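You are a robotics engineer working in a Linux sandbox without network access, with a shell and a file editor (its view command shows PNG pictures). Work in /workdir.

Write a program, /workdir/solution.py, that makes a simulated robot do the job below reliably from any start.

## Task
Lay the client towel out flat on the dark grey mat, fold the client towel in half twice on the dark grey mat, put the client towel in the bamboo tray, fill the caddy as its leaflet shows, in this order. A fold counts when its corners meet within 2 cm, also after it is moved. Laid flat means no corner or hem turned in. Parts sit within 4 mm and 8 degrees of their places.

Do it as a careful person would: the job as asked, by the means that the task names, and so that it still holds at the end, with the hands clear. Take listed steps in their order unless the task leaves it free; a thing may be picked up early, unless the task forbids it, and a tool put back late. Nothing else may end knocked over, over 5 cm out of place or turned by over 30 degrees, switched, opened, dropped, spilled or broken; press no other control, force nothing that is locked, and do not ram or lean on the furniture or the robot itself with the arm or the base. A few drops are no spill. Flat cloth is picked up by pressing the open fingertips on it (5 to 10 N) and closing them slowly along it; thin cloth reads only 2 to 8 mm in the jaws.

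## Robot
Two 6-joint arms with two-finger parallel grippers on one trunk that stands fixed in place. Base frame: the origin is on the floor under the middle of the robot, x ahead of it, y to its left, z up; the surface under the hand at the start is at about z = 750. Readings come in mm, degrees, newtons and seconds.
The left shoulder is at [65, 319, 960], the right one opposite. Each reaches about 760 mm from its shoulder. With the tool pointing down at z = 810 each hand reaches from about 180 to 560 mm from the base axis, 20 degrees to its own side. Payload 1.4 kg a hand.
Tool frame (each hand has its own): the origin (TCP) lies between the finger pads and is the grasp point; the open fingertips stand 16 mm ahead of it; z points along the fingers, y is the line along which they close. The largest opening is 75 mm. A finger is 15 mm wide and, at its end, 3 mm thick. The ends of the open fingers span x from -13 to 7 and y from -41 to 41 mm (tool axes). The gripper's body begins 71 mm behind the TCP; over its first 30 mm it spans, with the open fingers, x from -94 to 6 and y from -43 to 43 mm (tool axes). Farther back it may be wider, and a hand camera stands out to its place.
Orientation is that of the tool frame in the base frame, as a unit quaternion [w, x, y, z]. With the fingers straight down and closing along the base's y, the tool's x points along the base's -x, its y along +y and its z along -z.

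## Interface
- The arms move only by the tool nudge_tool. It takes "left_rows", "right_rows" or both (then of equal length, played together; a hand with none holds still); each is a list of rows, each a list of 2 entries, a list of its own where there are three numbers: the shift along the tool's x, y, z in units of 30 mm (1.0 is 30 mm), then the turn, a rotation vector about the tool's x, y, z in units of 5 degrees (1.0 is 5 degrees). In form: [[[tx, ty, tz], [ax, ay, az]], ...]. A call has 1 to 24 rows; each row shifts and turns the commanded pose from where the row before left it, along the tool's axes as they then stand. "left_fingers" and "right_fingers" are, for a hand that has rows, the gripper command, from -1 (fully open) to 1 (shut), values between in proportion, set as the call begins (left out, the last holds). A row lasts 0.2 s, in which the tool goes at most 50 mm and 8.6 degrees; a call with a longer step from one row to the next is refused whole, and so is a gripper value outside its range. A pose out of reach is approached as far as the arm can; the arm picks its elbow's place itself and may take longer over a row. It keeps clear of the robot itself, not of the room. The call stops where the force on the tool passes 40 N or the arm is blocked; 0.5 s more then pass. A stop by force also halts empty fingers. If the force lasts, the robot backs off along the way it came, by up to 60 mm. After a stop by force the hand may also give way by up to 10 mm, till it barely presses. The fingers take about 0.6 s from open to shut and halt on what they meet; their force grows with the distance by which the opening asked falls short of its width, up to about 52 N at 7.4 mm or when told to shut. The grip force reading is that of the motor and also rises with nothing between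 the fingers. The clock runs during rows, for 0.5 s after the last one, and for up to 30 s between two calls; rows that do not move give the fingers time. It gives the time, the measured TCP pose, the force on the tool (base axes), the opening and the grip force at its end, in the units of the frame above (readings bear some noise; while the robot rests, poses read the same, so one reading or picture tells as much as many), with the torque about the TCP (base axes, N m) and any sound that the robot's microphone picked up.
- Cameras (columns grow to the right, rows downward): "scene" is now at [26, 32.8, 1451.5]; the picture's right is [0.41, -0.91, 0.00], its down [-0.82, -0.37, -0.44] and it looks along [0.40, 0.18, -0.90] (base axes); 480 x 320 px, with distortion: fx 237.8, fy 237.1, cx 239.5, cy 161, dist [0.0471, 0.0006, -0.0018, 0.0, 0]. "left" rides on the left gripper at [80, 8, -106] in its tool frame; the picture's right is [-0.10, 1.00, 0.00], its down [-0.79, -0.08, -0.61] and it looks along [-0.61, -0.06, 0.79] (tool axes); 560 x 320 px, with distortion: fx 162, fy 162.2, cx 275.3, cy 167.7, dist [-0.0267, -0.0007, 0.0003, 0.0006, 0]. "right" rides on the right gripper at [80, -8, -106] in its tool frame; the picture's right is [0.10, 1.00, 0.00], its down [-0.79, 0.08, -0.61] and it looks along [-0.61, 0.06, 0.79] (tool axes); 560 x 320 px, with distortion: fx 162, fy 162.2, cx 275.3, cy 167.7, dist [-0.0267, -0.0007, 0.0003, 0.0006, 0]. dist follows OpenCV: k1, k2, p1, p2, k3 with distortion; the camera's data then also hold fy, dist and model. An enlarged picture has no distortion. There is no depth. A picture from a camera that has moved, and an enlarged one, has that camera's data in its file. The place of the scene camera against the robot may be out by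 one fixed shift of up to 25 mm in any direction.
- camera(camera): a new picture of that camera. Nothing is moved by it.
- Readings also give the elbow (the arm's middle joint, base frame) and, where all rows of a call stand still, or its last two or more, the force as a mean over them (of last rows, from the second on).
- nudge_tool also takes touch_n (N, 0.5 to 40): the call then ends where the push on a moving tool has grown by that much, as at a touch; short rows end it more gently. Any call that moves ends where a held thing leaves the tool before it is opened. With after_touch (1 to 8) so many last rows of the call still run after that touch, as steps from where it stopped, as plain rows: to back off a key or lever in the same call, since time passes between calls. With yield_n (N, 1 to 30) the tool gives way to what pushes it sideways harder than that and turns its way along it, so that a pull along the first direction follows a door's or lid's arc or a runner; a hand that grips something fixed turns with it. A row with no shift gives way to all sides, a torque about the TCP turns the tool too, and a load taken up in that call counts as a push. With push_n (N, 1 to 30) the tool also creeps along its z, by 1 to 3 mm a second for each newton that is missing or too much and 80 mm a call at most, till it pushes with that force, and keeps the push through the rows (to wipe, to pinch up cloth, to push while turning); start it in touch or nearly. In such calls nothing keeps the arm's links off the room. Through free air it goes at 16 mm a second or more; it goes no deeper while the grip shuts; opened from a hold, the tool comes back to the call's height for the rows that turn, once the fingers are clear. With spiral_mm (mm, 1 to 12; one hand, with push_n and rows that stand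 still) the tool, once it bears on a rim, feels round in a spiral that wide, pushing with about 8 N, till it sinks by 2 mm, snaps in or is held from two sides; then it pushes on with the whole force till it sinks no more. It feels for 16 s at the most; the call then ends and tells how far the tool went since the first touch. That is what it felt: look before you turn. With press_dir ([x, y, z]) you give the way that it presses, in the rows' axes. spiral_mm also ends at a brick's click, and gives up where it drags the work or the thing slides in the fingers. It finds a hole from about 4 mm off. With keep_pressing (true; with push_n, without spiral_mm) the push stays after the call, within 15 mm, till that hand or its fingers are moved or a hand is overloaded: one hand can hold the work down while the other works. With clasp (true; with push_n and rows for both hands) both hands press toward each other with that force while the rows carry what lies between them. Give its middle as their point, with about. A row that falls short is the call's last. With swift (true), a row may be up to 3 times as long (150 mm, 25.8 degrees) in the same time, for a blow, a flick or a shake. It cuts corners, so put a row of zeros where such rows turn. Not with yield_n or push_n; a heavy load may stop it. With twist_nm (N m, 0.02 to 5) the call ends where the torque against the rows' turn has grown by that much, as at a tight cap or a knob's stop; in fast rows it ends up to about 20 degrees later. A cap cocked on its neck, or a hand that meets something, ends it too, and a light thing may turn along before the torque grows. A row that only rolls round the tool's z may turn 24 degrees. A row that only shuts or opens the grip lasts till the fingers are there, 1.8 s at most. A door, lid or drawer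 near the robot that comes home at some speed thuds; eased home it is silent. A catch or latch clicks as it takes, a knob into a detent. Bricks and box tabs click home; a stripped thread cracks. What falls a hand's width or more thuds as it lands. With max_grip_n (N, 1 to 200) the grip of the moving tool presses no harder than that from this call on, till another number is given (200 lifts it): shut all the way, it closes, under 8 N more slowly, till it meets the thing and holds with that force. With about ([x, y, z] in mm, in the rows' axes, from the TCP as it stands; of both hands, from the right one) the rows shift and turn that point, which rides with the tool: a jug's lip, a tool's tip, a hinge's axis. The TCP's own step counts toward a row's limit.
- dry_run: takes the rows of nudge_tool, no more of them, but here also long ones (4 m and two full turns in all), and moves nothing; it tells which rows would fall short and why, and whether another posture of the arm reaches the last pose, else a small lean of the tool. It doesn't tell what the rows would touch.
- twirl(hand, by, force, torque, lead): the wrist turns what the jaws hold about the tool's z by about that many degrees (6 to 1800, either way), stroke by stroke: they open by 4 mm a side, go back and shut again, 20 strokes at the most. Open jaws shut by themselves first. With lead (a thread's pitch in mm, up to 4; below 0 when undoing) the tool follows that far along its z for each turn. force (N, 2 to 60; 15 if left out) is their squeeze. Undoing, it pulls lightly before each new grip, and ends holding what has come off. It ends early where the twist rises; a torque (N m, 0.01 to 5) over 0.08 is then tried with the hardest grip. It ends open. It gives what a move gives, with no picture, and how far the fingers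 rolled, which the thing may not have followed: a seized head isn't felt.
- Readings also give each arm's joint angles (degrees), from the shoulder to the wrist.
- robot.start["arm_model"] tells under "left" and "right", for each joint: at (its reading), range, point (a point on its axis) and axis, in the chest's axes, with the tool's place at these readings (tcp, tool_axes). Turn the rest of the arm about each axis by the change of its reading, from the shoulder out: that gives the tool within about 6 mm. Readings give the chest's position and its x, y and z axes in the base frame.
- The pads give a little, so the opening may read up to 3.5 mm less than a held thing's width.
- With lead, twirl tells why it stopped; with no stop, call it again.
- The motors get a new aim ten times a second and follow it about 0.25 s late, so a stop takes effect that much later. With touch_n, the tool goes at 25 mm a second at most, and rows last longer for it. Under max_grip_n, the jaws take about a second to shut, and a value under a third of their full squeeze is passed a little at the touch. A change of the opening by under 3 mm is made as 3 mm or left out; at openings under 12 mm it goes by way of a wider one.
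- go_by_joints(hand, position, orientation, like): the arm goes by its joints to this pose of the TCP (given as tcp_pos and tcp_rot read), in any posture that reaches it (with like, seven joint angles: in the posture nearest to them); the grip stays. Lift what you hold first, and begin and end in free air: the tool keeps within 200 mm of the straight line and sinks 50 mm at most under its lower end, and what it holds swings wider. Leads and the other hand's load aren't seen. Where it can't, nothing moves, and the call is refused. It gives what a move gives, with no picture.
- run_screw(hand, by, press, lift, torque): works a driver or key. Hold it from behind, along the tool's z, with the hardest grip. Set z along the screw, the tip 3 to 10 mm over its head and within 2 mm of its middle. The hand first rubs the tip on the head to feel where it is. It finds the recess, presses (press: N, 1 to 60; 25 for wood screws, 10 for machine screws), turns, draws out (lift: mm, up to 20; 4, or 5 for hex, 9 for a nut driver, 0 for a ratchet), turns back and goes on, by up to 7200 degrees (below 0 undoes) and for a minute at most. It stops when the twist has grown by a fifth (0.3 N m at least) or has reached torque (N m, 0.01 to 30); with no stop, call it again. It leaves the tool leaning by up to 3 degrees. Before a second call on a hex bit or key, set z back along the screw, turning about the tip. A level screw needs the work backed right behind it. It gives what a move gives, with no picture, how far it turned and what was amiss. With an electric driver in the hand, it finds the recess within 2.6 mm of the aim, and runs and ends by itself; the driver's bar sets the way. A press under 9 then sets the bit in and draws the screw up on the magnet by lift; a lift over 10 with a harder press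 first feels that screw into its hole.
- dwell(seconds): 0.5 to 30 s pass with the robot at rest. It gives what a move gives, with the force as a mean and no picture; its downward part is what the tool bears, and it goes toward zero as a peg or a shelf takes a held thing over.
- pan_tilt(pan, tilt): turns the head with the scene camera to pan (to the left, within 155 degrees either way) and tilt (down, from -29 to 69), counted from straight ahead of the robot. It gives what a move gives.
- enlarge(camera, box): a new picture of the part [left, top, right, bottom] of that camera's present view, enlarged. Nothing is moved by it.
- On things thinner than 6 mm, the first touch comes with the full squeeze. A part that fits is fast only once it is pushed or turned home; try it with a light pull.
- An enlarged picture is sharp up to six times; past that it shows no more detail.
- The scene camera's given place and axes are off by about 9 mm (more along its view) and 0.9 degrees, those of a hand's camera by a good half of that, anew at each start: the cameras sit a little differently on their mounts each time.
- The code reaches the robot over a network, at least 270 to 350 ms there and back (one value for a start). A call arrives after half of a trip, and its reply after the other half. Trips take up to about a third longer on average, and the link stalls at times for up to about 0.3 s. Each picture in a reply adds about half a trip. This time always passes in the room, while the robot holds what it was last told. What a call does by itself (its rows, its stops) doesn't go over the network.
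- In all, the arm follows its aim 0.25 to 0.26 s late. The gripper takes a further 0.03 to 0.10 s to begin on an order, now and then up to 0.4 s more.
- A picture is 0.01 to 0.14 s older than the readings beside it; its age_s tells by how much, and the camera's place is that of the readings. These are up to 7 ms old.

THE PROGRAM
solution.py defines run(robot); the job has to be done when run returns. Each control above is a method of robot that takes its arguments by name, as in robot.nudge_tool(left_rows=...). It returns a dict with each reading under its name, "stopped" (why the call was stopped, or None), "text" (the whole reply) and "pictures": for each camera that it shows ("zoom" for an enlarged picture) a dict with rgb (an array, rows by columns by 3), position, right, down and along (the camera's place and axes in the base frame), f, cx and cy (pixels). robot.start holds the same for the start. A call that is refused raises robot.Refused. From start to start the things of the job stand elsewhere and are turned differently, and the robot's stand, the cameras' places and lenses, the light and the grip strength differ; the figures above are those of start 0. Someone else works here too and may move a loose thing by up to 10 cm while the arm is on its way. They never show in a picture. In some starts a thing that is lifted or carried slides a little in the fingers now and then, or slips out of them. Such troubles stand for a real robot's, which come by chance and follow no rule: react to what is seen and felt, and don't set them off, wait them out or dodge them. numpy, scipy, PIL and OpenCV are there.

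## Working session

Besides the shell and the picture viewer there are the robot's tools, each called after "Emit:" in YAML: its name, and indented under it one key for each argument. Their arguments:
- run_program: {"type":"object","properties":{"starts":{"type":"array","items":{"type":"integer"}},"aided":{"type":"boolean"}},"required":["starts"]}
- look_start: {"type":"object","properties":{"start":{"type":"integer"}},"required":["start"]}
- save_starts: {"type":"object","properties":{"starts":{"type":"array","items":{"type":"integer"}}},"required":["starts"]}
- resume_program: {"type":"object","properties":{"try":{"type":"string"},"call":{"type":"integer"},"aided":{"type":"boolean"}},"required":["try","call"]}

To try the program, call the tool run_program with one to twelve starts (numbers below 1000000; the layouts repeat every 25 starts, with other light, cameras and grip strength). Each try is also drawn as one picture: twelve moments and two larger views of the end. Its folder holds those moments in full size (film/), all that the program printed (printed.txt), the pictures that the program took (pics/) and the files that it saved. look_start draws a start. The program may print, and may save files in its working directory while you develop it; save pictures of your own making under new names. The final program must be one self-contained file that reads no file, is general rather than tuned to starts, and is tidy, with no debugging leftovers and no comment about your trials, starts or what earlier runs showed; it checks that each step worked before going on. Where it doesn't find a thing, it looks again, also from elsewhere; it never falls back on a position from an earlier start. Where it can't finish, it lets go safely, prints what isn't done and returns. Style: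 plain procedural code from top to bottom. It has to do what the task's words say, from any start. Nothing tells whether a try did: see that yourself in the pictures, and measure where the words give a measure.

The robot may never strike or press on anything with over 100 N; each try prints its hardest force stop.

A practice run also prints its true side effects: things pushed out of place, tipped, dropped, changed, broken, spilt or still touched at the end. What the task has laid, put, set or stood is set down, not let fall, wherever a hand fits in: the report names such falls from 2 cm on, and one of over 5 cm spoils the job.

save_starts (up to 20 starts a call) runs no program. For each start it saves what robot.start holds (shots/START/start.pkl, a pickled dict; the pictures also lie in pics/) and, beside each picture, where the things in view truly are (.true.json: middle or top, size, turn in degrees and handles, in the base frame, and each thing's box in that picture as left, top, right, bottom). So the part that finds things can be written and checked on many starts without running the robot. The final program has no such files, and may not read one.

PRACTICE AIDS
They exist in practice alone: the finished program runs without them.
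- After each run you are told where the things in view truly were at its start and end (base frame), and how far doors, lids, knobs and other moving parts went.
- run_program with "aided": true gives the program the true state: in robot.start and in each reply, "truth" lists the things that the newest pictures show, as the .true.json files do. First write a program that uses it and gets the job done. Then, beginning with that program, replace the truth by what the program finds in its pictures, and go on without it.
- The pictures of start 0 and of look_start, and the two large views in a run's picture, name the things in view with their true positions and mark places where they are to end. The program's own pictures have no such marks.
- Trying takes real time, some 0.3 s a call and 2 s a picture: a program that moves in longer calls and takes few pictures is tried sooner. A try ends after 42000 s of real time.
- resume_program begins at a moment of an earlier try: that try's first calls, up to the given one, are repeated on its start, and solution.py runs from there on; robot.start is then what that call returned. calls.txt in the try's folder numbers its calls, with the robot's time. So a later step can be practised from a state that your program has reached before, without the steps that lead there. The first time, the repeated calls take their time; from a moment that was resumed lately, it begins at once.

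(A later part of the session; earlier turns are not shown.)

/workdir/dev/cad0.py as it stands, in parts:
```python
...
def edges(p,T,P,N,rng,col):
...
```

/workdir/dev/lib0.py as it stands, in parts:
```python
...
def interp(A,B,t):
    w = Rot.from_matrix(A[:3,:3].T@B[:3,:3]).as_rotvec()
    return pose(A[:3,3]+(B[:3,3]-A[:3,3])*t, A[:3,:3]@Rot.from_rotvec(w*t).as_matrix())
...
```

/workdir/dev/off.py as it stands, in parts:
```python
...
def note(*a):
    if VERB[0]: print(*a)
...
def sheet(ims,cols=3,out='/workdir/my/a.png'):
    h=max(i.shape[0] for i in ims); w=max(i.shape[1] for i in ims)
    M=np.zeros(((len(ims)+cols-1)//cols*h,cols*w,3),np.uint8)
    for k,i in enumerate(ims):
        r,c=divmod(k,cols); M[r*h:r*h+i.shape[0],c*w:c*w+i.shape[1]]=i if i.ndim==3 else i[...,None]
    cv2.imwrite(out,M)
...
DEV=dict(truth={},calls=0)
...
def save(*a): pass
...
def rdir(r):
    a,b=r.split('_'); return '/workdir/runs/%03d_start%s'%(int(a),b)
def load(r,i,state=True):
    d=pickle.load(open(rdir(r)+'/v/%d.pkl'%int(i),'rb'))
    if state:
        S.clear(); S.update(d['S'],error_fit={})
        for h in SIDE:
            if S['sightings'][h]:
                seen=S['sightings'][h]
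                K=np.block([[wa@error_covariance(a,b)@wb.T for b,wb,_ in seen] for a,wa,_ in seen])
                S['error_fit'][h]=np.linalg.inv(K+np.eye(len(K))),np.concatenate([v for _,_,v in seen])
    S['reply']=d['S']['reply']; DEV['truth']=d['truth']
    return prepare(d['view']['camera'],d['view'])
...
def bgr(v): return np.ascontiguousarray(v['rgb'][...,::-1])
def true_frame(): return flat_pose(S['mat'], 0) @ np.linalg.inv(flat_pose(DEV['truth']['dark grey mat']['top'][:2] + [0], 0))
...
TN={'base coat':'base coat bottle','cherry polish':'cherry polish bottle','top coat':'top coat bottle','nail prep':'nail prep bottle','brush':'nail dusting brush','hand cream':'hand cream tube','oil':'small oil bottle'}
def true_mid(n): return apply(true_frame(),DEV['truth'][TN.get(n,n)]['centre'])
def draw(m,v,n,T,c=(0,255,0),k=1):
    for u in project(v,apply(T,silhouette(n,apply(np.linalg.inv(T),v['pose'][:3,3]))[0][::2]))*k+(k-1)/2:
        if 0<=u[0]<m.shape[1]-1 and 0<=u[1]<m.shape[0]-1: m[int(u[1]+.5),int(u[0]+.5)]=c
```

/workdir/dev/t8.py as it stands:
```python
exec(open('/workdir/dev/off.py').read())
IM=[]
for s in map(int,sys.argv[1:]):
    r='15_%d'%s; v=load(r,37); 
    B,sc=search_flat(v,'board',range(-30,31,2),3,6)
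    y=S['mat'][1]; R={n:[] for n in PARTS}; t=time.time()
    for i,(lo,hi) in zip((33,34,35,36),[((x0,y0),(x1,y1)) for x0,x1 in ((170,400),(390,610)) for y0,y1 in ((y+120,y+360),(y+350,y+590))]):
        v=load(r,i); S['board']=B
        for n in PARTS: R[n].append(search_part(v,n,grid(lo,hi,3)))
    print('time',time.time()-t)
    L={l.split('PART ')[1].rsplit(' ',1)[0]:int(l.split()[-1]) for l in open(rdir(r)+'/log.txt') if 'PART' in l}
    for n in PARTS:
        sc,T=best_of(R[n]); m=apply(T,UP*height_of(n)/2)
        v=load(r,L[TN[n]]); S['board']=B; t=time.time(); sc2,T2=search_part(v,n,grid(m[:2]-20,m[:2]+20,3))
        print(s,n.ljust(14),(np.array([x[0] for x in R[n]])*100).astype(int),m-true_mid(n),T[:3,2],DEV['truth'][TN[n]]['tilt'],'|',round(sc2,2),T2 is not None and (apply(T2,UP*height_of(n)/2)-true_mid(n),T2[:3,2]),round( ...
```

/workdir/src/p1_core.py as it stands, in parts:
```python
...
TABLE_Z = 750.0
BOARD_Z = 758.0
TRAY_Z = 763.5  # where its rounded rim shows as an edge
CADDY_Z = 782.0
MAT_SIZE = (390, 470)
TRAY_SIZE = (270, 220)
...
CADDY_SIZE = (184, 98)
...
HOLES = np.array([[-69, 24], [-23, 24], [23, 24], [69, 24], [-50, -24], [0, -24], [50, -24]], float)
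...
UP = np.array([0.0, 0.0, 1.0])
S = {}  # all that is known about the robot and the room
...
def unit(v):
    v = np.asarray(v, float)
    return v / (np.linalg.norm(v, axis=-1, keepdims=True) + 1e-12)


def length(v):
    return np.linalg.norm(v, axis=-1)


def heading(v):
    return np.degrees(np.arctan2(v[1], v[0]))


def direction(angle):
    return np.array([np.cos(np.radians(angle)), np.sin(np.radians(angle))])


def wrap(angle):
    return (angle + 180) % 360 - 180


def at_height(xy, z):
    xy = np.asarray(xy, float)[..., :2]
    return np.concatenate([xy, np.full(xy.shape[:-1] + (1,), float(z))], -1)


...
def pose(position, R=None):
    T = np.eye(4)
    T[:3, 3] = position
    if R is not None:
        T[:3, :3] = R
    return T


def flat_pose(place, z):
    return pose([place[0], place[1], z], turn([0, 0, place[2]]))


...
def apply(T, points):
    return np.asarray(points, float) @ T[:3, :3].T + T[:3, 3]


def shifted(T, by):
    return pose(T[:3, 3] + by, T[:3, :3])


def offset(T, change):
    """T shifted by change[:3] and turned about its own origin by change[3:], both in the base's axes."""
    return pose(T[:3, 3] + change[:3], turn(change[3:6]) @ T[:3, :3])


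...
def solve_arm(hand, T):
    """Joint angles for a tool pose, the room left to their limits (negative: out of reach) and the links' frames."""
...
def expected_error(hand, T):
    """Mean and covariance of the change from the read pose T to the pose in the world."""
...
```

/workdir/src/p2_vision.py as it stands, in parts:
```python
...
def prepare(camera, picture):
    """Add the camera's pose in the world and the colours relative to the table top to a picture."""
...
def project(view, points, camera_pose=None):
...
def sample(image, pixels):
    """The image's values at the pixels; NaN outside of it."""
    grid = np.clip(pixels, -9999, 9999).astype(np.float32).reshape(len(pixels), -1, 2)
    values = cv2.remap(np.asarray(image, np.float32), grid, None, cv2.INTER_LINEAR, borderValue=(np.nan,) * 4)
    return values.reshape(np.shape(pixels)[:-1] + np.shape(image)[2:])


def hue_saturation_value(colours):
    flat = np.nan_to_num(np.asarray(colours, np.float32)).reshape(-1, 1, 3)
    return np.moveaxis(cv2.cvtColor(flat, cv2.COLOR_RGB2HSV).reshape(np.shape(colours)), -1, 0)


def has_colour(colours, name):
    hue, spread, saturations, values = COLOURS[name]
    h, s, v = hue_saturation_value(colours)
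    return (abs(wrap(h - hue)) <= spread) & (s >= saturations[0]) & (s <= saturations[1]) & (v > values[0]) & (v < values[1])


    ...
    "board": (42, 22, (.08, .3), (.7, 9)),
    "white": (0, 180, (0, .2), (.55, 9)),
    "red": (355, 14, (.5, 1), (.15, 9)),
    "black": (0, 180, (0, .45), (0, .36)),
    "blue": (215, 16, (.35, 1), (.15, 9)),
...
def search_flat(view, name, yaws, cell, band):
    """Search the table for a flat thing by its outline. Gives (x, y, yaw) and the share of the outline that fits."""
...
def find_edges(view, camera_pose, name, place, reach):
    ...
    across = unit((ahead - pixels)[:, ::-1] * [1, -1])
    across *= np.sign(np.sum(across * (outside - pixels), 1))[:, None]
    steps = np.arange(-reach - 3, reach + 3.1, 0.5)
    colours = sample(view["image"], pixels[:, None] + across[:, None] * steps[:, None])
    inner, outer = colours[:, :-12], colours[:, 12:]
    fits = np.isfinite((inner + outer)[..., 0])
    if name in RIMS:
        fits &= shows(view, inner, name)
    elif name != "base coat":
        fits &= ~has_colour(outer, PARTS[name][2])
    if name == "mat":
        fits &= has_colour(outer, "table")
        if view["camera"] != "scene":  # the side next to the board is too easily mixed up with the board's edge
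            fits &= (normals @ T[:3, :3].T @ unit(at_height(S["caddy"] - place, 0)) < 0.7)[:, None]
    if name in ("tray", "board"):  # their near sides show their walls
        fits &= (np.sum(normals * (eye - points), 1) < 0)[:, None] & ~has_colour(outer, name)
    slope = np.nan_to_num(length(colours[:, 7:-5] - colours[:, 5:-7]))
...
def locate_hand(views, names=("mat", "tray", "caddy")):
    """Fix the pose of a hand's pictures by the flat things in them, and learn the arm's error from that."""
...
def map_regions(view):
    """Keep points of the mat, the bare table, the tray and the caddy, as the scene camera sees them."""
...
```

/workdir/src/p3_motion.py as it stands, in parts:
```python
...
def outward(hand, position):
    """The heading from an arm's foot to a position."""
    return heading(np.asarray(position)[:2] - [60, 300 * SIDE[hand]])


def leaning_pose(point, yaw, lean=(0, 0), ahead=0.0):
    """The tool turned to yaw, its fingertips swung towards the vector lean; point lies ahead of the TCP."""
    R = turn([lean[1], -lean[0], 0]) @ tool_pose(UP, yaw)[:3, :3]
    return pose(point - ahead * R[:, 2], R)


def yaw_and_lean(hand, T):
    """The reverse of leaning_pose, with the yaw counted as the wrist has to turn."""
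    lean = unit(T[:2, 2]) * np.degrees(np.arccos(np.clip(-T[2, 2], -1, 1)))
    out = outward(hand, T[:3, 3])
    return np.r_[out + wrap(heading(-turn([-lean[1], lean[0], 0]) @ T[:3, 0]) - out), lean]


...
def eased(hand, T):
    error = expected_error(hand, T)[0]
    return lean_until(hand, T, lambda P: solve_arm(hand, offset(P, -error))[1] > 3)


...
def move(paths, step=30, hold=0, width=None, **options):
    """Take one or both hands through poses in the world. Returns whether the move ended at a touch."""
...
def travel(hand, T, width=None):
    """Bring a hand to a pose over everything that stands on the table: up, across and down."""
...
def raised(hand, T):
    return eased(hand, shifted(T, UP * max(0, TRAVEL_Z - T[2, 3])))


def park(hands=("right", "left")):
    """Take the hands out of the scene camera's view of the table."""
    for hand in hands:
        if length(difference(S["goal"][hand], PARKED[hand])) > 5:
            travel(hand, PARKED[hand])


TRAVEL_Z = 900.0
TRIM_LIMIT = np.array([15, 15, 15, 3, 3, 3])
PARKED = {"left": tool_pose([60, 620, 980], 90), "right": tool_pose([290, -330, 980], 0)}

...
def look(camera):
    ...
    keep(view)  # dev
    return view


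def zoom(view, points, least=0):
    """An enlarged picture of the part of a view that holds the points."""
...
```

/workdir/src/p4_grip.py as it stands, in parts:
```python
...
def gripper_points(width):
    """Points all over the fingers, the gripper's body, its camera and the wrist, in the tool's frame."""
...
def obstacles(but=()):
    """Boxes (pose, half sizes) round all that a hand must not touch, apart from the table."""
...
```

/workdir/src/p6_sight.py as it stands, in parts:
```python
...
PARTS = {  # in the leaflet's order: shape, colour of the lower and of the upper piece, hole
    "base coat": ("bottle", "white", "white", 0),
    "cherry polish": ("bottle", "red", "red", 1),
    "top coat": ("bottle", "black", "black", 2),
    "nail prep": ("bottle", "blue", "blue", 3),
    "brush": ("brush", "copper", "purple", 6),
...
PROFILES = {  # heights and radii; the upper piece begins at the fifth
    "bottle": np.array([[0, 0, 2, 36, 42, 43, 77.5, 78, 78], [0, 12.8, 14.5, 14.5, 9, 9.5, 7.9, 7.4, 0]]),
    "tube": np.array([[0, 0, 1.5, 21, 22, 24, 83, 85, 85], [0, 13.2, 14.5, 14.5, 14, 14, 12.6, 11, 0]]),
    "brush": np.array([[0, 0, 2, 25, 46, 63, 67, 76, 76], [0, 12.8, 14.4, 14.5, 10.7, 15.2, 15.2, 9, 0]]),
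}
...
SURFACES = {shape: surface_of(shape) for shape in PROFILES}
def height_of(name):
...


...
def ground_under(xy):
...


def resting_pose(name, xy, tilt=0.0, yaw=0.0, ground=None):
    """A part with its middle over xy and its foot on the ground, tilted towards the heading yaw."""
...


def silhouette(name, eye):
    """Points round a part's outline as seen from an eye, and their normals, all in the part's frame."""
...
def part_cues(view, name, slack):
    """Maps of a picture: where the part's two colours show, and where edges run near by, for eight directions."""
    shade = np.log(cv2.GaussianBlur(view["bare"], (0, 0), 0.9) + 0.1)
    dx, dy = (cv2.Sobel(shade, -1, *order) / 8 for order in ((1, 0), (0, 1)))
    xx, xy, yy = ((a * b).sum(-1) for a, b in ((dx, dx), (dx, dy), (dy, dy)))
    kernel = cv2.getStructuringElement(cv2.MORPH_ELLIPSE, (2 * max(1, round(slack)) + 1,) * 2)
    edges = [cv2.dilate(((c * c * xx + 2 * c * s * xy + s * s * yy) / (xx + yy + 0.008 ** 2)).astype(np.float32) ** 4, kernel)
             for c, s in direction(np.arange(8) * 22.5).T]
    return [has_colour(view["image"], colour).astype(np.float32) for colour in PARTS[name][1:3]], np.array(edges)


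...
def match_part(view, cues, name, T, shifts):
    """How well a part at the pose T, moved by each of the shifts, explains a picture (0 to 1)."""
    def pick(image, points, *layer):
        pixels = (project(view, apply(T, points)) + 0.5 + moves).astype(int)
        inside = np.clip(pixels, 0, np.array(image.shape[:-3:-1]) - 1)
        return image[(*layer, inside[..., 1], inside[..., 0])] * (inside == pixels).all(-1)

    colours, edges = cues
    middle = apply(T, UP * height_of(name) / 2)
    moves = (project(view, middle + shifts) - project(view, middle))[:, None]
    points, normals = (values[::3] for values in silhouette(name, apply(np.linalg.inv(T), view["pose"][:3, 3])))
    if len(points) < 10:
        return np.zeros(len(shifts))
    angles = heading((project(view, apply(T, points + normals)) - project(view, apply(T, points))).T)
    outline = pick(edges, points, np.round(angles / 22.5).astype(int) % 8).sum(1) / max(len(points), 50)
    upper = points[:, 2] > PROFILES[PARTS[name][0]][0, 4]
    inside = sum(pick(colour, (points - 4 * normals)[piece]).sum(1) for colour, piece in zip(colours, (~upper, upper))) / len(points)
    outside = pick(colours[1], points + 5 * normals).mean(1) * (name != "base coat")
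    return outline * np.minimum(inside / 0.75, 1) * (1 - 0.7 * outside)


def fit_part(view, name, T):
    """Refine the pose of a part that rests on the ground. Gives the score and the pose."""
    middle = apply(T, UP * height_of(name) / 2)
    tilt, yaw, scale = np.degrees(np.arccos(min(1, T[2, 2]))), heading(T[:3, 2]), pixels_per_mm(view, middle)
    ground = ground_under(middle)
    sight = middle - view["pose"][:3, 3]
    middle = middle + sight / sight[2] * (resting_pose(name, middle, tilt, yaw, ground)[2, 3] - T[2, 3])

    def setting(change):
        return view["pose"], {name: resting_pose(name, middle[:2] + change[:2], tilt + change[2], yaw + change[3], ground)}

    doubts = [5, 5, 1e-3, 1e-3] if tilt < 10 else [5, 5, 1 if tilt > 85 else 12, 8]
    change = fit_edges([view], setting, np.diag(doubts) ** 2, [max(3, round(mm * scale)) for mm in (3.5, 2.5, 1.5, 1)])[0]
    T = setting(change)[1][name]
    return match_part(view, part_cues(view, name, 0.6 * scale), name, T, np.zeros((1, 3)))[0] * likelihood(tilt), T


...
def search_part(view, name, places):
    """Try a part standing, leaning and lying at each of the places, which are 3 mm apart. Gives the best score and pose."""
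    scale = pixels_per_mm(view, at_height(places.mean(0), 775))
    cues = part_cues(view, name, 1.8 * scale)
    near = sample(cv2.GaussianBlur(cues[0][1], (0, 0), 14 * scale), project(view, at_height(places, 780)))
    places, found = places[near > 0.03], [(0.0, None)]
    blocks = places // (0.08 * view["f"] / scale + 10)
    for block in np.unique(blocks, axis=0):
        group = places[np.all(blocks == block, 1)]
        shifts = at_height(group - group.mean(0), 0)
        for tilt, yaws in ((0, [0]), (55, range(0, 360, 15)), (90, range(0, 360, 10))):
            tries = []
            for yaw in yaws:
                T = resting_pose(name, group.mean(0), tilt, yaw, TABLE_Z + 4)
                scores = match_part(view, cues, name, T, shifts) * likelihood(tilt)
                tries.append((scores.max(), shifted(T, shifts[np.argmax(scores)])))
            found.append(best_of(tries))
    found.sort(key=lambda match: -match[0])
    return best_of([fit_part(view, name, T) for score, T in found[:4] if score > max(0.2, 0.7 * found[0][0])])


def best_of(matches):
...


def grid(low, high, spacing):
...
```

```bash
cd /workdir && cat > dev/t9.py <<'E'
exec(open('/workdir/dev/off.py').read())
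np.set_printoptions(precision=2)
IM=[]
for s in (0,2,8,9,13,17):
    r='15_%d'%s; v=load(r,37); B,sc=search_flat(v,'board',range(-30,31,2),3,6)
    L={l.split('PART ')[1].rsplit(' ',1)[0]:int(l.split()[-1]) for l in open(rdir(r)+'/log.txt') if 'PART' in l}
    for n in ('base coat','top coat'):
      for i in (37,L[TN[n]]):
        v=load(r,i); S['board']=B; t=DEV['truth'][TN[n]]
        T=resting_pose(n,true_mid(n)-[1,0,0],t['tilt'],t['yaw']+90)
        P,N=silhouette(n,apply(np.linalg.inv(T),v['pose'][:3,3])); out=''
        for sel,d in ((P[:,2]<42,-4),(P[:,2]>42,-4),(P[:,2]>-1,4)):
            h,sa,va=hue_saturation_value(sample(v['image'],project(v,apply(T,(P+d*N)[sel]))))
            out+=' | s%s v%s'%((np.percentile(sa,[50,85])*100).astype(int),(np.percentile(va,[15,50,85])*100).astype(int))
        print(s,n,v['camera'],out)
    if s in (0,8,17):
      y=S['mat'][1]
      for i,(lo,hi) in zip((33,34,35,36),[((x0,y0),(x1,y1)) for x0,x1 in ((170,400),(390,610)) for y0,y1 in ((y+120,y+360),(y+350,y+590))]):
        v=load(r,i); S['board']=B; sc,T=search_part(v,'base coat',grid(lo,hi,3)); m=bgr(v); draw(m,v,'base coat',T,(0,0,255)); IM.append(m)
sheet(IM,4)
E
python3 dev/t9.py
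```

```text
0 base coat scene  | s[ 8 14] v[69 87 97] | s[2 4] v[ 90  96 134] | s[ 3 10] v[ 96 115 117]
0 base coat left  | s[ 8 12] v[ 79  83 104] | s[1 3] v[ 81  96 105] | s[ 9 11] v[ 84  98 106]
0 top coat scene  | s[ 7 14] v[31 46 79] | s[ 4 14] v[23 27 40] | s[10 11] v[ 63  94 113]
0 top coat left  | s[ 6 14] v[22 49 68] | s[ 3 12] v[16 19 24] | s[10 12] v[63 82 98]
2 base coat scene  | s[4 5] v[52 64 82] | s[1 4] v[ 60  99 124] | s[ 9 11] v[ 55  99 112]
2 base coat left  | s[3 5] v[ 55  71 109] | s[1 1] v[ 67  88 114] | s[10 11] v[ 63  98 121]
2 top coat scene  | s[ 5 10] v[17 34 80] | s[4 7] v[12 15 22] | s[8 9] v[30 44 66]
2 top coat left  | s[5 9] v[13 27 81] | s[3 6] v[12 18 57] | s[ 9 10] v[29 41 59]
8 base coat scene  | s[0 1] v[107 119 128] | s[6 8] v[ 74  96 132] | s[1 4] v[ 79 116 124]
8 base coat left  | s[1 2] v[ 99 120 144] | s[2 5] v[ 88 137 146] | s[1 4] v[ 92 124 132]
8 top coat scene  | s[ 9 15] v[33 44 73] | s[10 16] v[22 24 27] | s[10 11] v[ 95 114 123]
8 top coat left  | s[ 8 14] v[28 63 86] | s[ 8 13] v[17 20 29] | s[11 13] v[ 85 105 120]
9 base coat scene  | s[ 6 13] v[ 72  83 104] | s[1 3] v[ 94 103 131] | s[ 9 10] v[ 76  92 101]
9 base coat left  | s[ 7 13] v[75 81 96] | s[3 4] v[81 86 98] | s[ 9 10] v[68 87 98]
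9 top coat scene  | s[11 14] v[31 39 50] | s[4 7] v[22 24 26] | s[1 9] v[ 86 100 108]
9 top coat left  | s[11 12] v[27 58 72] | s[6 9] v[19 25 29] | s[3 8] v[85 98 98]
13 base coat scene  | s[6 7] v[ 59  83 101] | s[3 5] v[ 91  97 138] | s[0 1] v[ 87 111 113]
13 base coat left  | s[4 5] v[ 72  88 100] | s[3 4] v[ 92  95 113] | s[0 1] v[ 83 102 107]
13 top coat scene  | s[10 15] v[34 47 83] | s[14 17] v[23 28 30] | s[ 9 10] v[ 99 114 120]
13 top coat left  | s[10 14] v[24 60 79] | s[ 8 17] v[16 23 28] | s[10 11] v[ 89 107 121]
17 base coat scene  | s[ 9 11] v[ 65  81 102] | s[3 4] v[ 89  96 134] | s[7 8] v[ 79  95 106]
17 base coat left  | s[10 14] v[ 80  94 119] | s[1 5] v[ 86 101 110] | s[11 17] v[ 77  97 104]
17 top coat scene  | s[4 7] v[ 30  42 106] | s[ 9 11] v[20 25 27] | s[2 3] v[ 51  89 108]
17 top coat left  | s[2 5] v[29 37 63] | s[1 3] v[22 29 47] | s[1 2] v[53 69 76]
```

View /workdir/my/a.png

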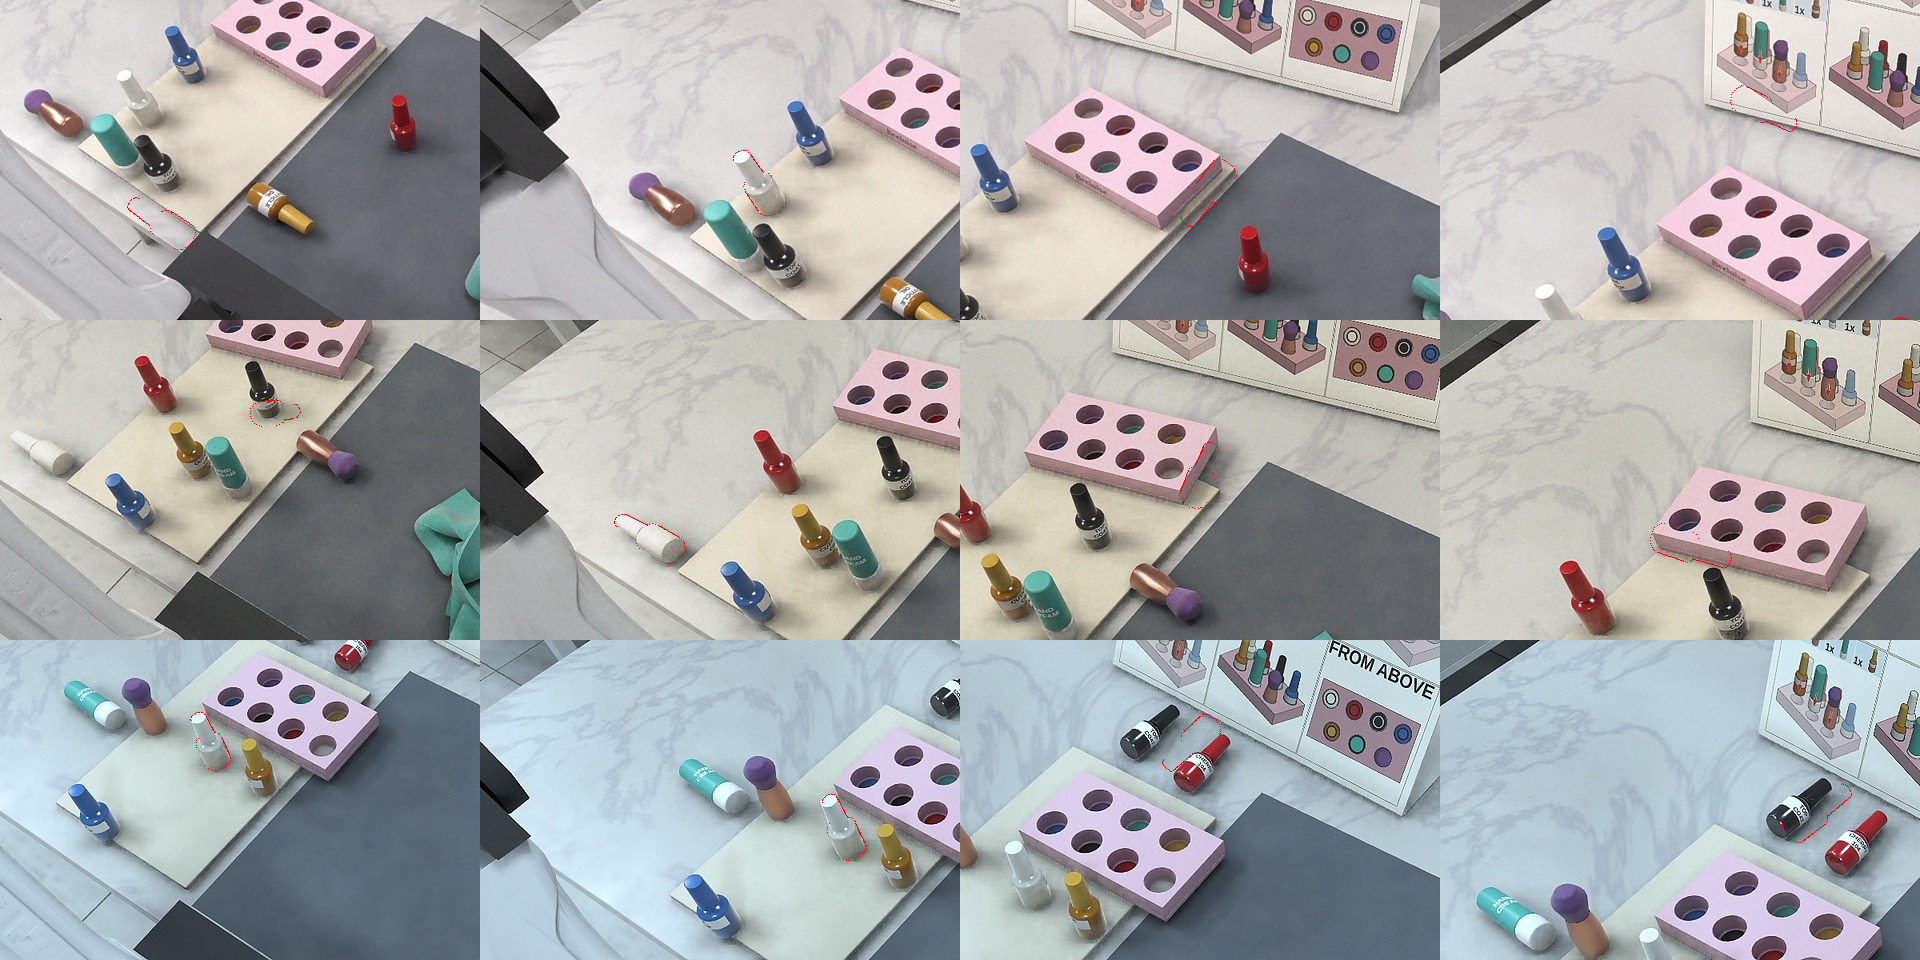

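```bash
cd /workdir && python3 - <<'E'
p='/workdir/src/p6_sight.py'; s=open(p).read()
a=s.index('    edges = [cv2.dilate'); b=s.index('    return [has_colour(view["image"], colour)')
s=s[:a]+'''    edges = []
    for c, s in direction(np.arange(8) * 22.5).T:
        across = c * c * xx + 2 * c * s * xy + s * s * yy
        beside = np.minimum(*(np.roll(across, (round(k * s), round(k * c)), (0, 1)) for k in (4, -4)))
        higher = np.maximum(*(np.roll(across, (round(k * s), round(k * c)), (0, 1)) for k in (2, -2))) > across
        edges.append(cv2.dilate((~higher * across / (xx + yy + beside + 0.005 ** 2)).astype(np.float32) ** 3, kernel))
'''+s[b:]
a=s.index('    inside = sum(pick'); b=s.index('def fit_part')
s=s[:a]+'''    lower, upper = (pick(colour, (points - 4 * normals)[piece]).sum(1) / max(piece.sum(), 1)
                    for colour, piece in zip(colours, (~high, high)))
    outside = pick(colours[1], points + 5 * normals).mean(1) * (name != "base coat")
    sideways = length(np.cross(T[:3, 2], unit(middle - view["pose"][:3, 3])))
    return outline * np.minimum(upper + 0.2, 1) * np.minimum(lower + 0.6, 1) * (1 - 0.6 * outside) * min(sideways + 0.45, 1)


'''+s[b:]
s=s.replace('    upper = points[:, 2] >','    high = points[:, 2] >').replace('.sum(1) / max(len(points), 50)','.mean(1)')
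open(p,'w').write(s)
p='/workdir/src/p2_vision.py'; s=open(p).read()
s=s.replace('(0, .2), (.55, 9)','(0, .15), (.55, 9)').replace('(0, .45), (0, .36)','(0, .45), (0, .33)').replace('elif name != "base coat":','elif name not in ("base coat", "top coat"):')
open(p,'w').write(s)
E
(python3 dev/t8.py 0 2 8 > my/o1.txt & python3 dev/t8.py 9 13 17 > my/o2.txt; wait); cat my/o1.txt my/o2.txt | sed 's/array//g' | grep "coat\| 9[02] \| 89 \| 62 \|time"
```

```text
time 24.883538246154785
0 base coat      [41 63 43 39] [-1.5 -0.2 -0. ] [-0. -0.  1.] 0 | 0.75 (([-2. , -0.1, -0. ]), ([-0., -0.,  1.])) 0.7
0 top coat       [52 39  0  0] [-1.4  0.5 -0. ] [-0.  0.  1.] 0 | 0.63 (([-1.7,  0.5, -0. ]), ([-0., -0.,  1.])) 0.7
0 brush          [ 0 66  0  0] [-1.5  0.2 -0.5] [ 0.1  1.  -0. ] 89 | 0.67 (([-2.5,  0.4,  0.2]), ([0., 1., 0.])) 0.5
0 oil            [54  0  0  0] [-1.6  0.7  0.4] [-0. -1. -0.] 90 | 0.64 (([-1.1,  2.3,  0.7]), ([-0., -1.,  0.])) 0.6
time 22.462807416915894
2 base coat      [66 36 50 45] [-0.3 -0.4  0. ] [0. 0. 1.] 0 | 0.8 (([-0.7, -0.3, -0. ]), ([-0.,  0.,  1.])) 0.7
2 cherry polish  [55  0  0  0] [-0.2 -0.3  0.5] [ 0. -1. -0.] 90 | 0.59 (([-0.2,  1.3,  0.3]), ([ 0., -1., -0.])) 0.8
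2 top coat       [51  0  0  0] [-1.8 -0.8  0.5] [ 0. -1. -0.] 90 | 0.49 (([-0.9,  1.2,  0.4]), ([ 0., -1., -0.])) 0.8
time 26.75326442718506
8 base coat      [38 47 40 36] [-1.7 -1.6  0.4] [-0.  1. -0.] 90 | 0.64 (([-1.7, -0.3,  0.9]), ([-0.,  1.,  0.])) 1.1
8 top coat       [63 31 63 29] [-0.8  0.1 -0. ] [-0. -0.  1.] 0 | 0.75 (([-0.9,  0.6, -0. ]), ([-0.,  0.,  1.])) 0.7
8 brush          [53  0 15  0] [-0.8 -0.1 -0.4] [-0.1 -1.   0. ] 89 | 0.66 (([-0.2,  0.2, -0.6]), ([-0.1, -1. , -0. ])) 0.8
time 26.1598117351532
9 base coat      [43 64 47 49] [-0.9 -0.   0. ] [ 0. -0.  1.] 0 | 0.68 (([-0. ,  1.4, -0. ]), ([-0., -0.,  1.])) 0.6
9 top coat       [ 0 68  0 15] [-0.9 -0.2 -0. ] [-0. -0.  1.] 0 | 0.57 (([-0.1,  0.8,  0. ]), ([0., 0., 1.])) 0.7
time 27.27823781967163
13 base coat      [37 63 51 46] [-0.9  0.1  0. ] [ 0. -0.  1.] 0 | 0.69 (([-0.2,  4. ,  0. ]), ([ 0., -0.,  1.])) 0.9
13 top coat       [20 22 22 63] [-0.5 -0.5 -0. ] [-0.  0.  1.] 0 | 0.72 (([-0.2,  0.8,  0. ]), ([0., 0., 1.])) 0.6
13 nail prep      [ 0  0 34 43] [  7.5  12.1 -15.4] [1.  0.3 0. ] 62 | 0.55 (([-2. , -1.3,  5.4]), ([ 0.8, -0.1,  0.6])) 0.8
13 brush          [ 0 89  0  0] [-0.6 -0.4  0. ] [ 0. -0.  1.] 0 | 0.76 (([-0.3,  0.1,  0. ]), ([ 0., -0.,  1.])) 0.6
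13 hand cream     [62  0  0 12] [-0.9  0.   1.4] [ 0.1 -1.  -0. ] 92 | 0.77 (([-0.6,  0.8,  0.7]), ([ 0.1, -1. , -0. ])) 0.8
13 oil            [ 0 55 20  0] [-0.8 -0.2  0.5] [ 0.  1. -0.] 90 | 0.57 (([0. , 1.1, 0.8]), ([0., 1., 0.])) 0.7
time 27.243805646896362
17 base coat      [51 48 48 39] [-0.8 -0.3  0. ] [ 0. -0.  1.] 0 | 0.79 (([-0.9,  0.4, -0. ]), ([-0., -0.,  1.])) 0.8
17 cherry polish  [ 0  0 61  0] [-1.3  0.6  0.5] [ 1.  0. -0.] 90 | 0.64 (([1.3, 4.8, 0.8]), ([1., 0., 0.])) 0.7
17 top coat       [18  0 21 52] [-1.1  0.2  0.4] [ 1. -0. -0.] 90 | 0.57 (([2.7, 3.3, 1.2]), ([ 1. , -0.1,  0. ])) 0.7
17 hand cream     [ 0 49  0  0] [-1.6 -2.1  1.6] [0.1 1.  0. ] 92 | 0.6 (([-1.1,  1.5,  1. ]), ([ 0.1,  1. , -0. ])) 0.6
```

```bash
cd /workdir && python3 - <<'E'
p='/workdir/src/p6_sight.py'; s=open(p).read()
s=s.replace('''which are 3 mm apart. Gives the best score and pose."""''','''which are 3 mm apart. Gives scores and poses."""')
s=s.replace("    return best_of([fit_part(view, name, T) for score, T in found[:4] if score > max(0.2, 0.7 * found[0][0])])","    return [fit_part(view, name, T) for score, T in found[:5] if score > max(0.2, 0.75 * found[0][0])]")
s+='''

def part_points(name, T, margin=0.0):
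    points, normals = (values[::6, ::5].reshape(-1, 3) for values in SURFACES[PARTS[name][0]])
    return apply(T, points + margin * normals)


def find_parts(names):
    """Search the table to the left for parts with the scene camera; doubtful matches get a closer look."""
    park()
    view, y = look("scene"), S["mat"][1]
    areas = [grid((x, y + left), (x + 225, y + left + 250), 3) for x in (170, 385) for left in (-130, 110, 350)]
    tiles = [zoom(view, [at_height(places, z) for z in (TABLE_Z - 30, TABLE_Z + 110)]) for places in areas]
    for name in sorted(names, key=lambda name: name == "base coat"):
        S["parts"].pop(name, None)
        matches = [(score, T) for tile, places in zip(tiles, areas) for score, T in search_part(tile, name, places)
                   if clearance(part_points(name, T), obstacles(["towel"])) > -5]
        matches.sort(key=lambda match: -match[0])
        matches = [match for match in matches[:6] if match[0] > 0.75 * matches[0][0]]
        note("   rough", name, [(round(s, 2), T[:2, 3].round()) for s, T in matches])  # dev
        if any(length(T[:3, 3] - matches[0][1][:3, 3]) > 5 for _, T in matches):
            matches = [fit_part(zoom(view, part_points(name, T)), name, T) for _, T in matches]
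            note("   close", [round(s, 2) for s, T in matches])  # dev
        score, T = best_of(matches)
        if score > 0.33:
            S["parts"][name] = T
            tp("found", name, T, score)  # dev


def sight_part(name, T):
    """Look for a part near the pose T with the left hand's camera."""
    view = look("left")
    locate_hand([view])
    view = zoom(view, part_points(name, T, 22))
    middle = apply(T, UP * height_of(name) / 2)[:2]
    score, T = best_of([fit_part(view, name, T)] + search_part(view, name, grid(middle - 24, middle + 25, 3)))
    tp("sighted", name, T, score); save("sight", view, apply(T, silhouette(name, apply(np.linalg.inv(T), view["pose"][:3, 3]))[0][::8]))  # dev
    return T if score > 0.36 else None
'''
open(p,'w').write(s)

p='/workdir/src/p4_grip.py'; s=open(p).read()
s=s[:s.index('def obstacles')]+'''def obstacles(but=()):
    """All that a hand must not touch, apart from the table: boxes (pose, half sizes) and cylinders (pose, radius, half height)."""
    solids = [("stand", pose([0, 0, 800]), [168, 420, 93]),
              ("caddy", flat_pose(S["caddy"], CADDY_Z - 16), [CADDY_SIZE[0] / 2, CADDY_SIZE[1] / 2, 16])]
    for side in np.array([[1, 0], [-1, 0], [0, 1], [0, -1]]):
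        middle = at_height(side * TRAY_SIZE / 2 - 3 * side, 0)
        solids.append(("tray", flat_pose(S["tray"], TABLE_Z + 10) @ pose(middle), [*np.where(side, 3, np.divide(TRAY_SIZE, 2)), 10]))
    for name, T in S["parts"].items():
        heights, radii = PROFILES[PARTS[name][0]]
        for low, high, radius in ((0, heights[4], radii[:4].max()), (heights[4], heights[-1], radii[4:].max())):
            solids.append((name, T @ pose(UP * (low + high) / 2), [radius, (high - low) / 2]))
    if S["heap"] is not None:
        middle, size, angle = cv2.minAreaRect(S["heap"].astype(np.float32))
        solids.append(("towel", flat_pose([*middle, angle], TABLE_Z), [size[0] / 2 - 10, size[1] / 2 - 10, 60]))
    return [(T, half) for name, T, half in solids if name not in but]


def clearance(points, solids):
    """The least distance of the points from the solids, negative inside."""
    least = np.inf
    for T, half in solids:
        local = (points - T[:3, 3]) @ T[:3, :3]
        gap = abs(local if len(half) == 3 else np.stack([length(local[..., :2]), local[..., 2]], -1)) - half
        least = np.minimum(least, (length(np.maximum(gap, 0)) + np.minimum(gap.max(-1), 0)).min(-1))
    return least
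'''
open(p,'w').write(s)

p='/workdir/src/p3_motion.py'; s=open(p).read()
s=s.replace('''def travel(hand, T, width=None):''','''def travel(hand, T, width=None, z=TRAVEL_Z):''').replace('''    if start[2, 3] < TRAVEL_Z - 1:
        move({hand: raised(hand, start)})''','''    if start[2, 3] < z - 1:
        move({hand: raised(hand, start, z)})''').replace('raised(hand, T)\n    foot','raised(hand, T, z)\n    foot').replace('''def raised(hand, T):
    return eased(hand, shifted(T, UP * max(0, TRAVEL_Z - T[2, 3])))''','''def raised(hand, T, z):
    return eased(hand, shifted(T, UP * max(0, z - T[2, 3])))''').replace('TRAVEL_Z = 900.0\n','')
s=s.replace('''            map_regions(prepare("scene", view))
''','''            view = prepare("scene", view)
            S["board"] = search_flat(view, "board", range(-40, 41, 2), 3, 6)[0]
            map_regions(view)
''')
open(p,'w').write(s)
p='/workdir/src/p1_core.py'; s=open(p).read()
s=s.replace('MAT_SIZE =','TRAVEL_Z = 900.0\nCARRY_Z = 935.0\nMAT_SIZE =',1); open(p,'w').write(s)
p='/workdir/src/p9_main.py'; s=open(p).read()
s=s.replace('error_fit={})','error_fit={}, parts={}, heap=None)'); open(p,'w').write(s)
E
cat > src/p7_parts.py <<'E'

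# ---------------------------------------------------------------- handling the caddy's parts

GRIP_HEIGHTS = {"bottle": (58, 26), "tube": (64, 42), "brush": (62, 22)}  # near the top, and near the middle
PAD = 7.0  # how far ahead of the TCP a part's axis is held


def grip_width(name, height):
    """The opening with which the fingers come down round a part."""
    heights, radii = PROFILES[PARTS[name][0]]
    return 2 * np.interp(np.arange(height - 12, height + 20), heights, radii).max() + 16


def grip_pose(T, height, slant, spin):
    """The tool on a part at the pose T: slant is the angle from the part's axis, spin the side from which it comes."""
    return T @ leaning_pose(UP * height, spin, slant * direction(spin), PAD)


def best_grip(name, T, height, slant):
    """The cost and the spin of the best grip of one kind on a part at the pose T; the cost is infinite if there is none."""
    points, solids = gripper_points(grip_width(name, height)), obstacles([name])
    middle = apply(T, UP * height)
    error = expected_error("left", leaning_pose(middle, outward("left", middle), 30 * direction(outward("left", middle))))[0]
    options = [(np.inf, 0)]
    for spin in range(0, 360, 10):
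        G = grip_pose(T, height, slant, spin)
        hand = apply(G, points)
        if hand[:, 2].min() < ground_under(middle) or hand[points[:, 2] < -60, 2].min() < BOARD_Z + 6:
            continue
        room = min(solve_arm("left", offset(shifted(G, lift * UP), -error))[1] for lift in (-5, 45))
        if room > 5 and length(hand[:, :2] - [60, 300]).min() > 90:
            gap = clearance(hand, solids)
            if gap > 1.5:
                twist = abs(wrap(yaw_and_lean("left", G)[0] - outward("left", middle)))
                options.append((60 / min(room, 25) + 60 / min(gap, 15) + twist / 60 + 30 * abs(G[2, 1]), spin))
    return min(options)


def plan_transfer(name, goals, height, slants):
    """A grip that serves both where a part is and at the first possible goal: slant, spin here, goal, spin there."""
    picks = {slant: best_grip(name, S["parts"][name], height, slant) for slant in slants}
    picks = {slant: pick for slant, pick in picks.items() if pick[0] < np.inf}
    for goal in goals if picks else []:
        places = {slant: best_grip(name, goal, height, slant) for slant in picks}
        slant = min(picks, key=lambda slant: picks[slant][0] + places[slant][0] + 0.3 * slants.index(slant))
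        if places[slant][0] < np.inf:
            return slant, picks[slant][1], goal, places[slant][1]
    return None


def hole_pose(name):
    return pose(apply(flat_pose(S["caddy"], HOLE_Z), at_height(HOLES[PARTS[name][3]], 0)))
E
sed -i 's/^CADDY_Z = 782.0/CADDY_Z = 782.0\nHOLE_Z = 764.0/' src/p1_core.py
cat >> dev/hooks.py <<'E'
TN = {'base coat': 'base coat bottle', 'cherry polish': 'cherry polish bottle', 'top coat': 'top coat bottle', 'nail prep': 'nail prep bottle', 'brush': 'nail dusting brush', 'hand cream': 'hand cream tube', 'oil': 'small oil bottle'}
def tp(tag, name, T, score=0):
    m = apply(T, UP * height_of(name) / 2); t = DEV['truth'].get(TN[name])
    note(tag, name, score, m, 'tilt %.1f yaw %.0f' % (np.degrees(np.arccos(min(1, T[2, 2]))), heading(T[:3, 2])), *(['| err', m - apply(true_frame(), t['centre']), t['tilt']] if t else []))
E
echo "def tp(*a): pass" >> dev/off.py
cat > dev/t10.py <<'E'
exec(open('/workdir/dev/off.py').read())
v=load('15_0',37); S.update(parts={},heap=None,board=np.array([355,600,0.])); S['caddy']=np.array([900,900,0.])
n='oil'
for sl in (-45,-50,-55,50,55,60):
    print('slant',sl,'standing at r:',[(r,int(c[0]),c[1]) for r in range(160,620,50) for c in [best_grip(n,resting_pose(n,np.array([60+r,300.])),58,sl)] if c[0]<1e9])
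for r in (200,260,320,380,440,500,560):
    print(r,[(yaw,[sl for sl in (-45,-55,50,55,60) if best_grip(n,resting_pose(n,np.array([60+r,300.]),90,yaw),58,sl)[0]<1e9]) for yaw in (0,-60,-90,-120,-150,180)])
E
python3 dev/t10.py
```

```text
slant -45 standing at r: [(160, 7, 70), (210, 7, 70), (260, 7, 80), (310, 7, 80), (360, 7, 90), (410, 7, 90), (460, 8, 100), (510, 8, 100), (560, 8, 110), (610, 12, 240)]
slant -50 standing at r: [(160, 7, 80), (210, 7, 80), (260, 7, 80), (310, 7, 90), (360, 7, 90), (410, 8, 100), (460, 8, 100), (510, 8, 100), (560, 8, 110), (610, 12, 240)]
slant -55 standing at r: [(160, 7, 80), (210, 7, 90), (260, 7, 90), (310, 7, 90), (360, 8, 260), (410, 8, 100), (460, 8, 100), (510, 8, 100), (560, 8, 110), (610, 14, 240)]
slant 50 standing at r: [(210, 11, 290), (260, 7, 60), (310, 7, 50), (360, 6, 30), (410, 6, 0), (460, 6, 0), (510, 6, 0), (560, 6, 0), (610, 6, 0)]
slant 55 standing at r: [(210, 20, 290), (260, 7, 60), (310, 7, 50), (360, 7, 40), (410, 6, 0), (460, 6, 0), (510, 6, 0), (560, 6, 0), (610, 6, 0)]
slant 60 standing at r: [(260, 7, 300), (310, 7, 50), (360, 7, 40), (410, 6, 20), (460, 6, 0), (510, 6, 0), (560, 6, 0), (610, 6, 0)]
200 [(0, [55, 60]), (-60, [55, 60]), (-90, [55, 60]), (-120, []), (-150, []), (180, [])]
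260 [(0, [55, 60]), (-60, [55, 60]), (-90, [55, 60]), (-120, [-45, -55, 60]), (-150, []), (180, [])]
320 [(0, []), (-60, [55, 60]), (-90, [55, 60]), (-120, [-45, -55, 55, 60]), (-150, [-45, -55]), (180, [-45, -55])]
380 [(0, []), (-60, [60]), (-90, [-55, 55, 60]), (-120, [-45, -55, 55, 60]), (-150, [-45, -55]), (180, [-45, -55])]
440 [(0, []), (-60, []), (-90, [-55, 55, 60]), (-120, [-45, -55, 55, 60]), (-150, [-45, -55]), (180, [-45, -55])]
500 [(0, []), (-60, []), (-90, [-55, 60]), (-120, [-45, -55, 55, 60]), (-150, [-45, -55]), (180, [-45, -55])]
560 [(0, []), (-60, []), (-90, []), (-120, [-45, -55, 55, 60]), (-150, [-45, -55]), (180, [-45, -55])]  File "<stdin>", line 84
    ''')
    ^
SyntaxError: unterminated triple-quoted string literal (detected at line 89)
```

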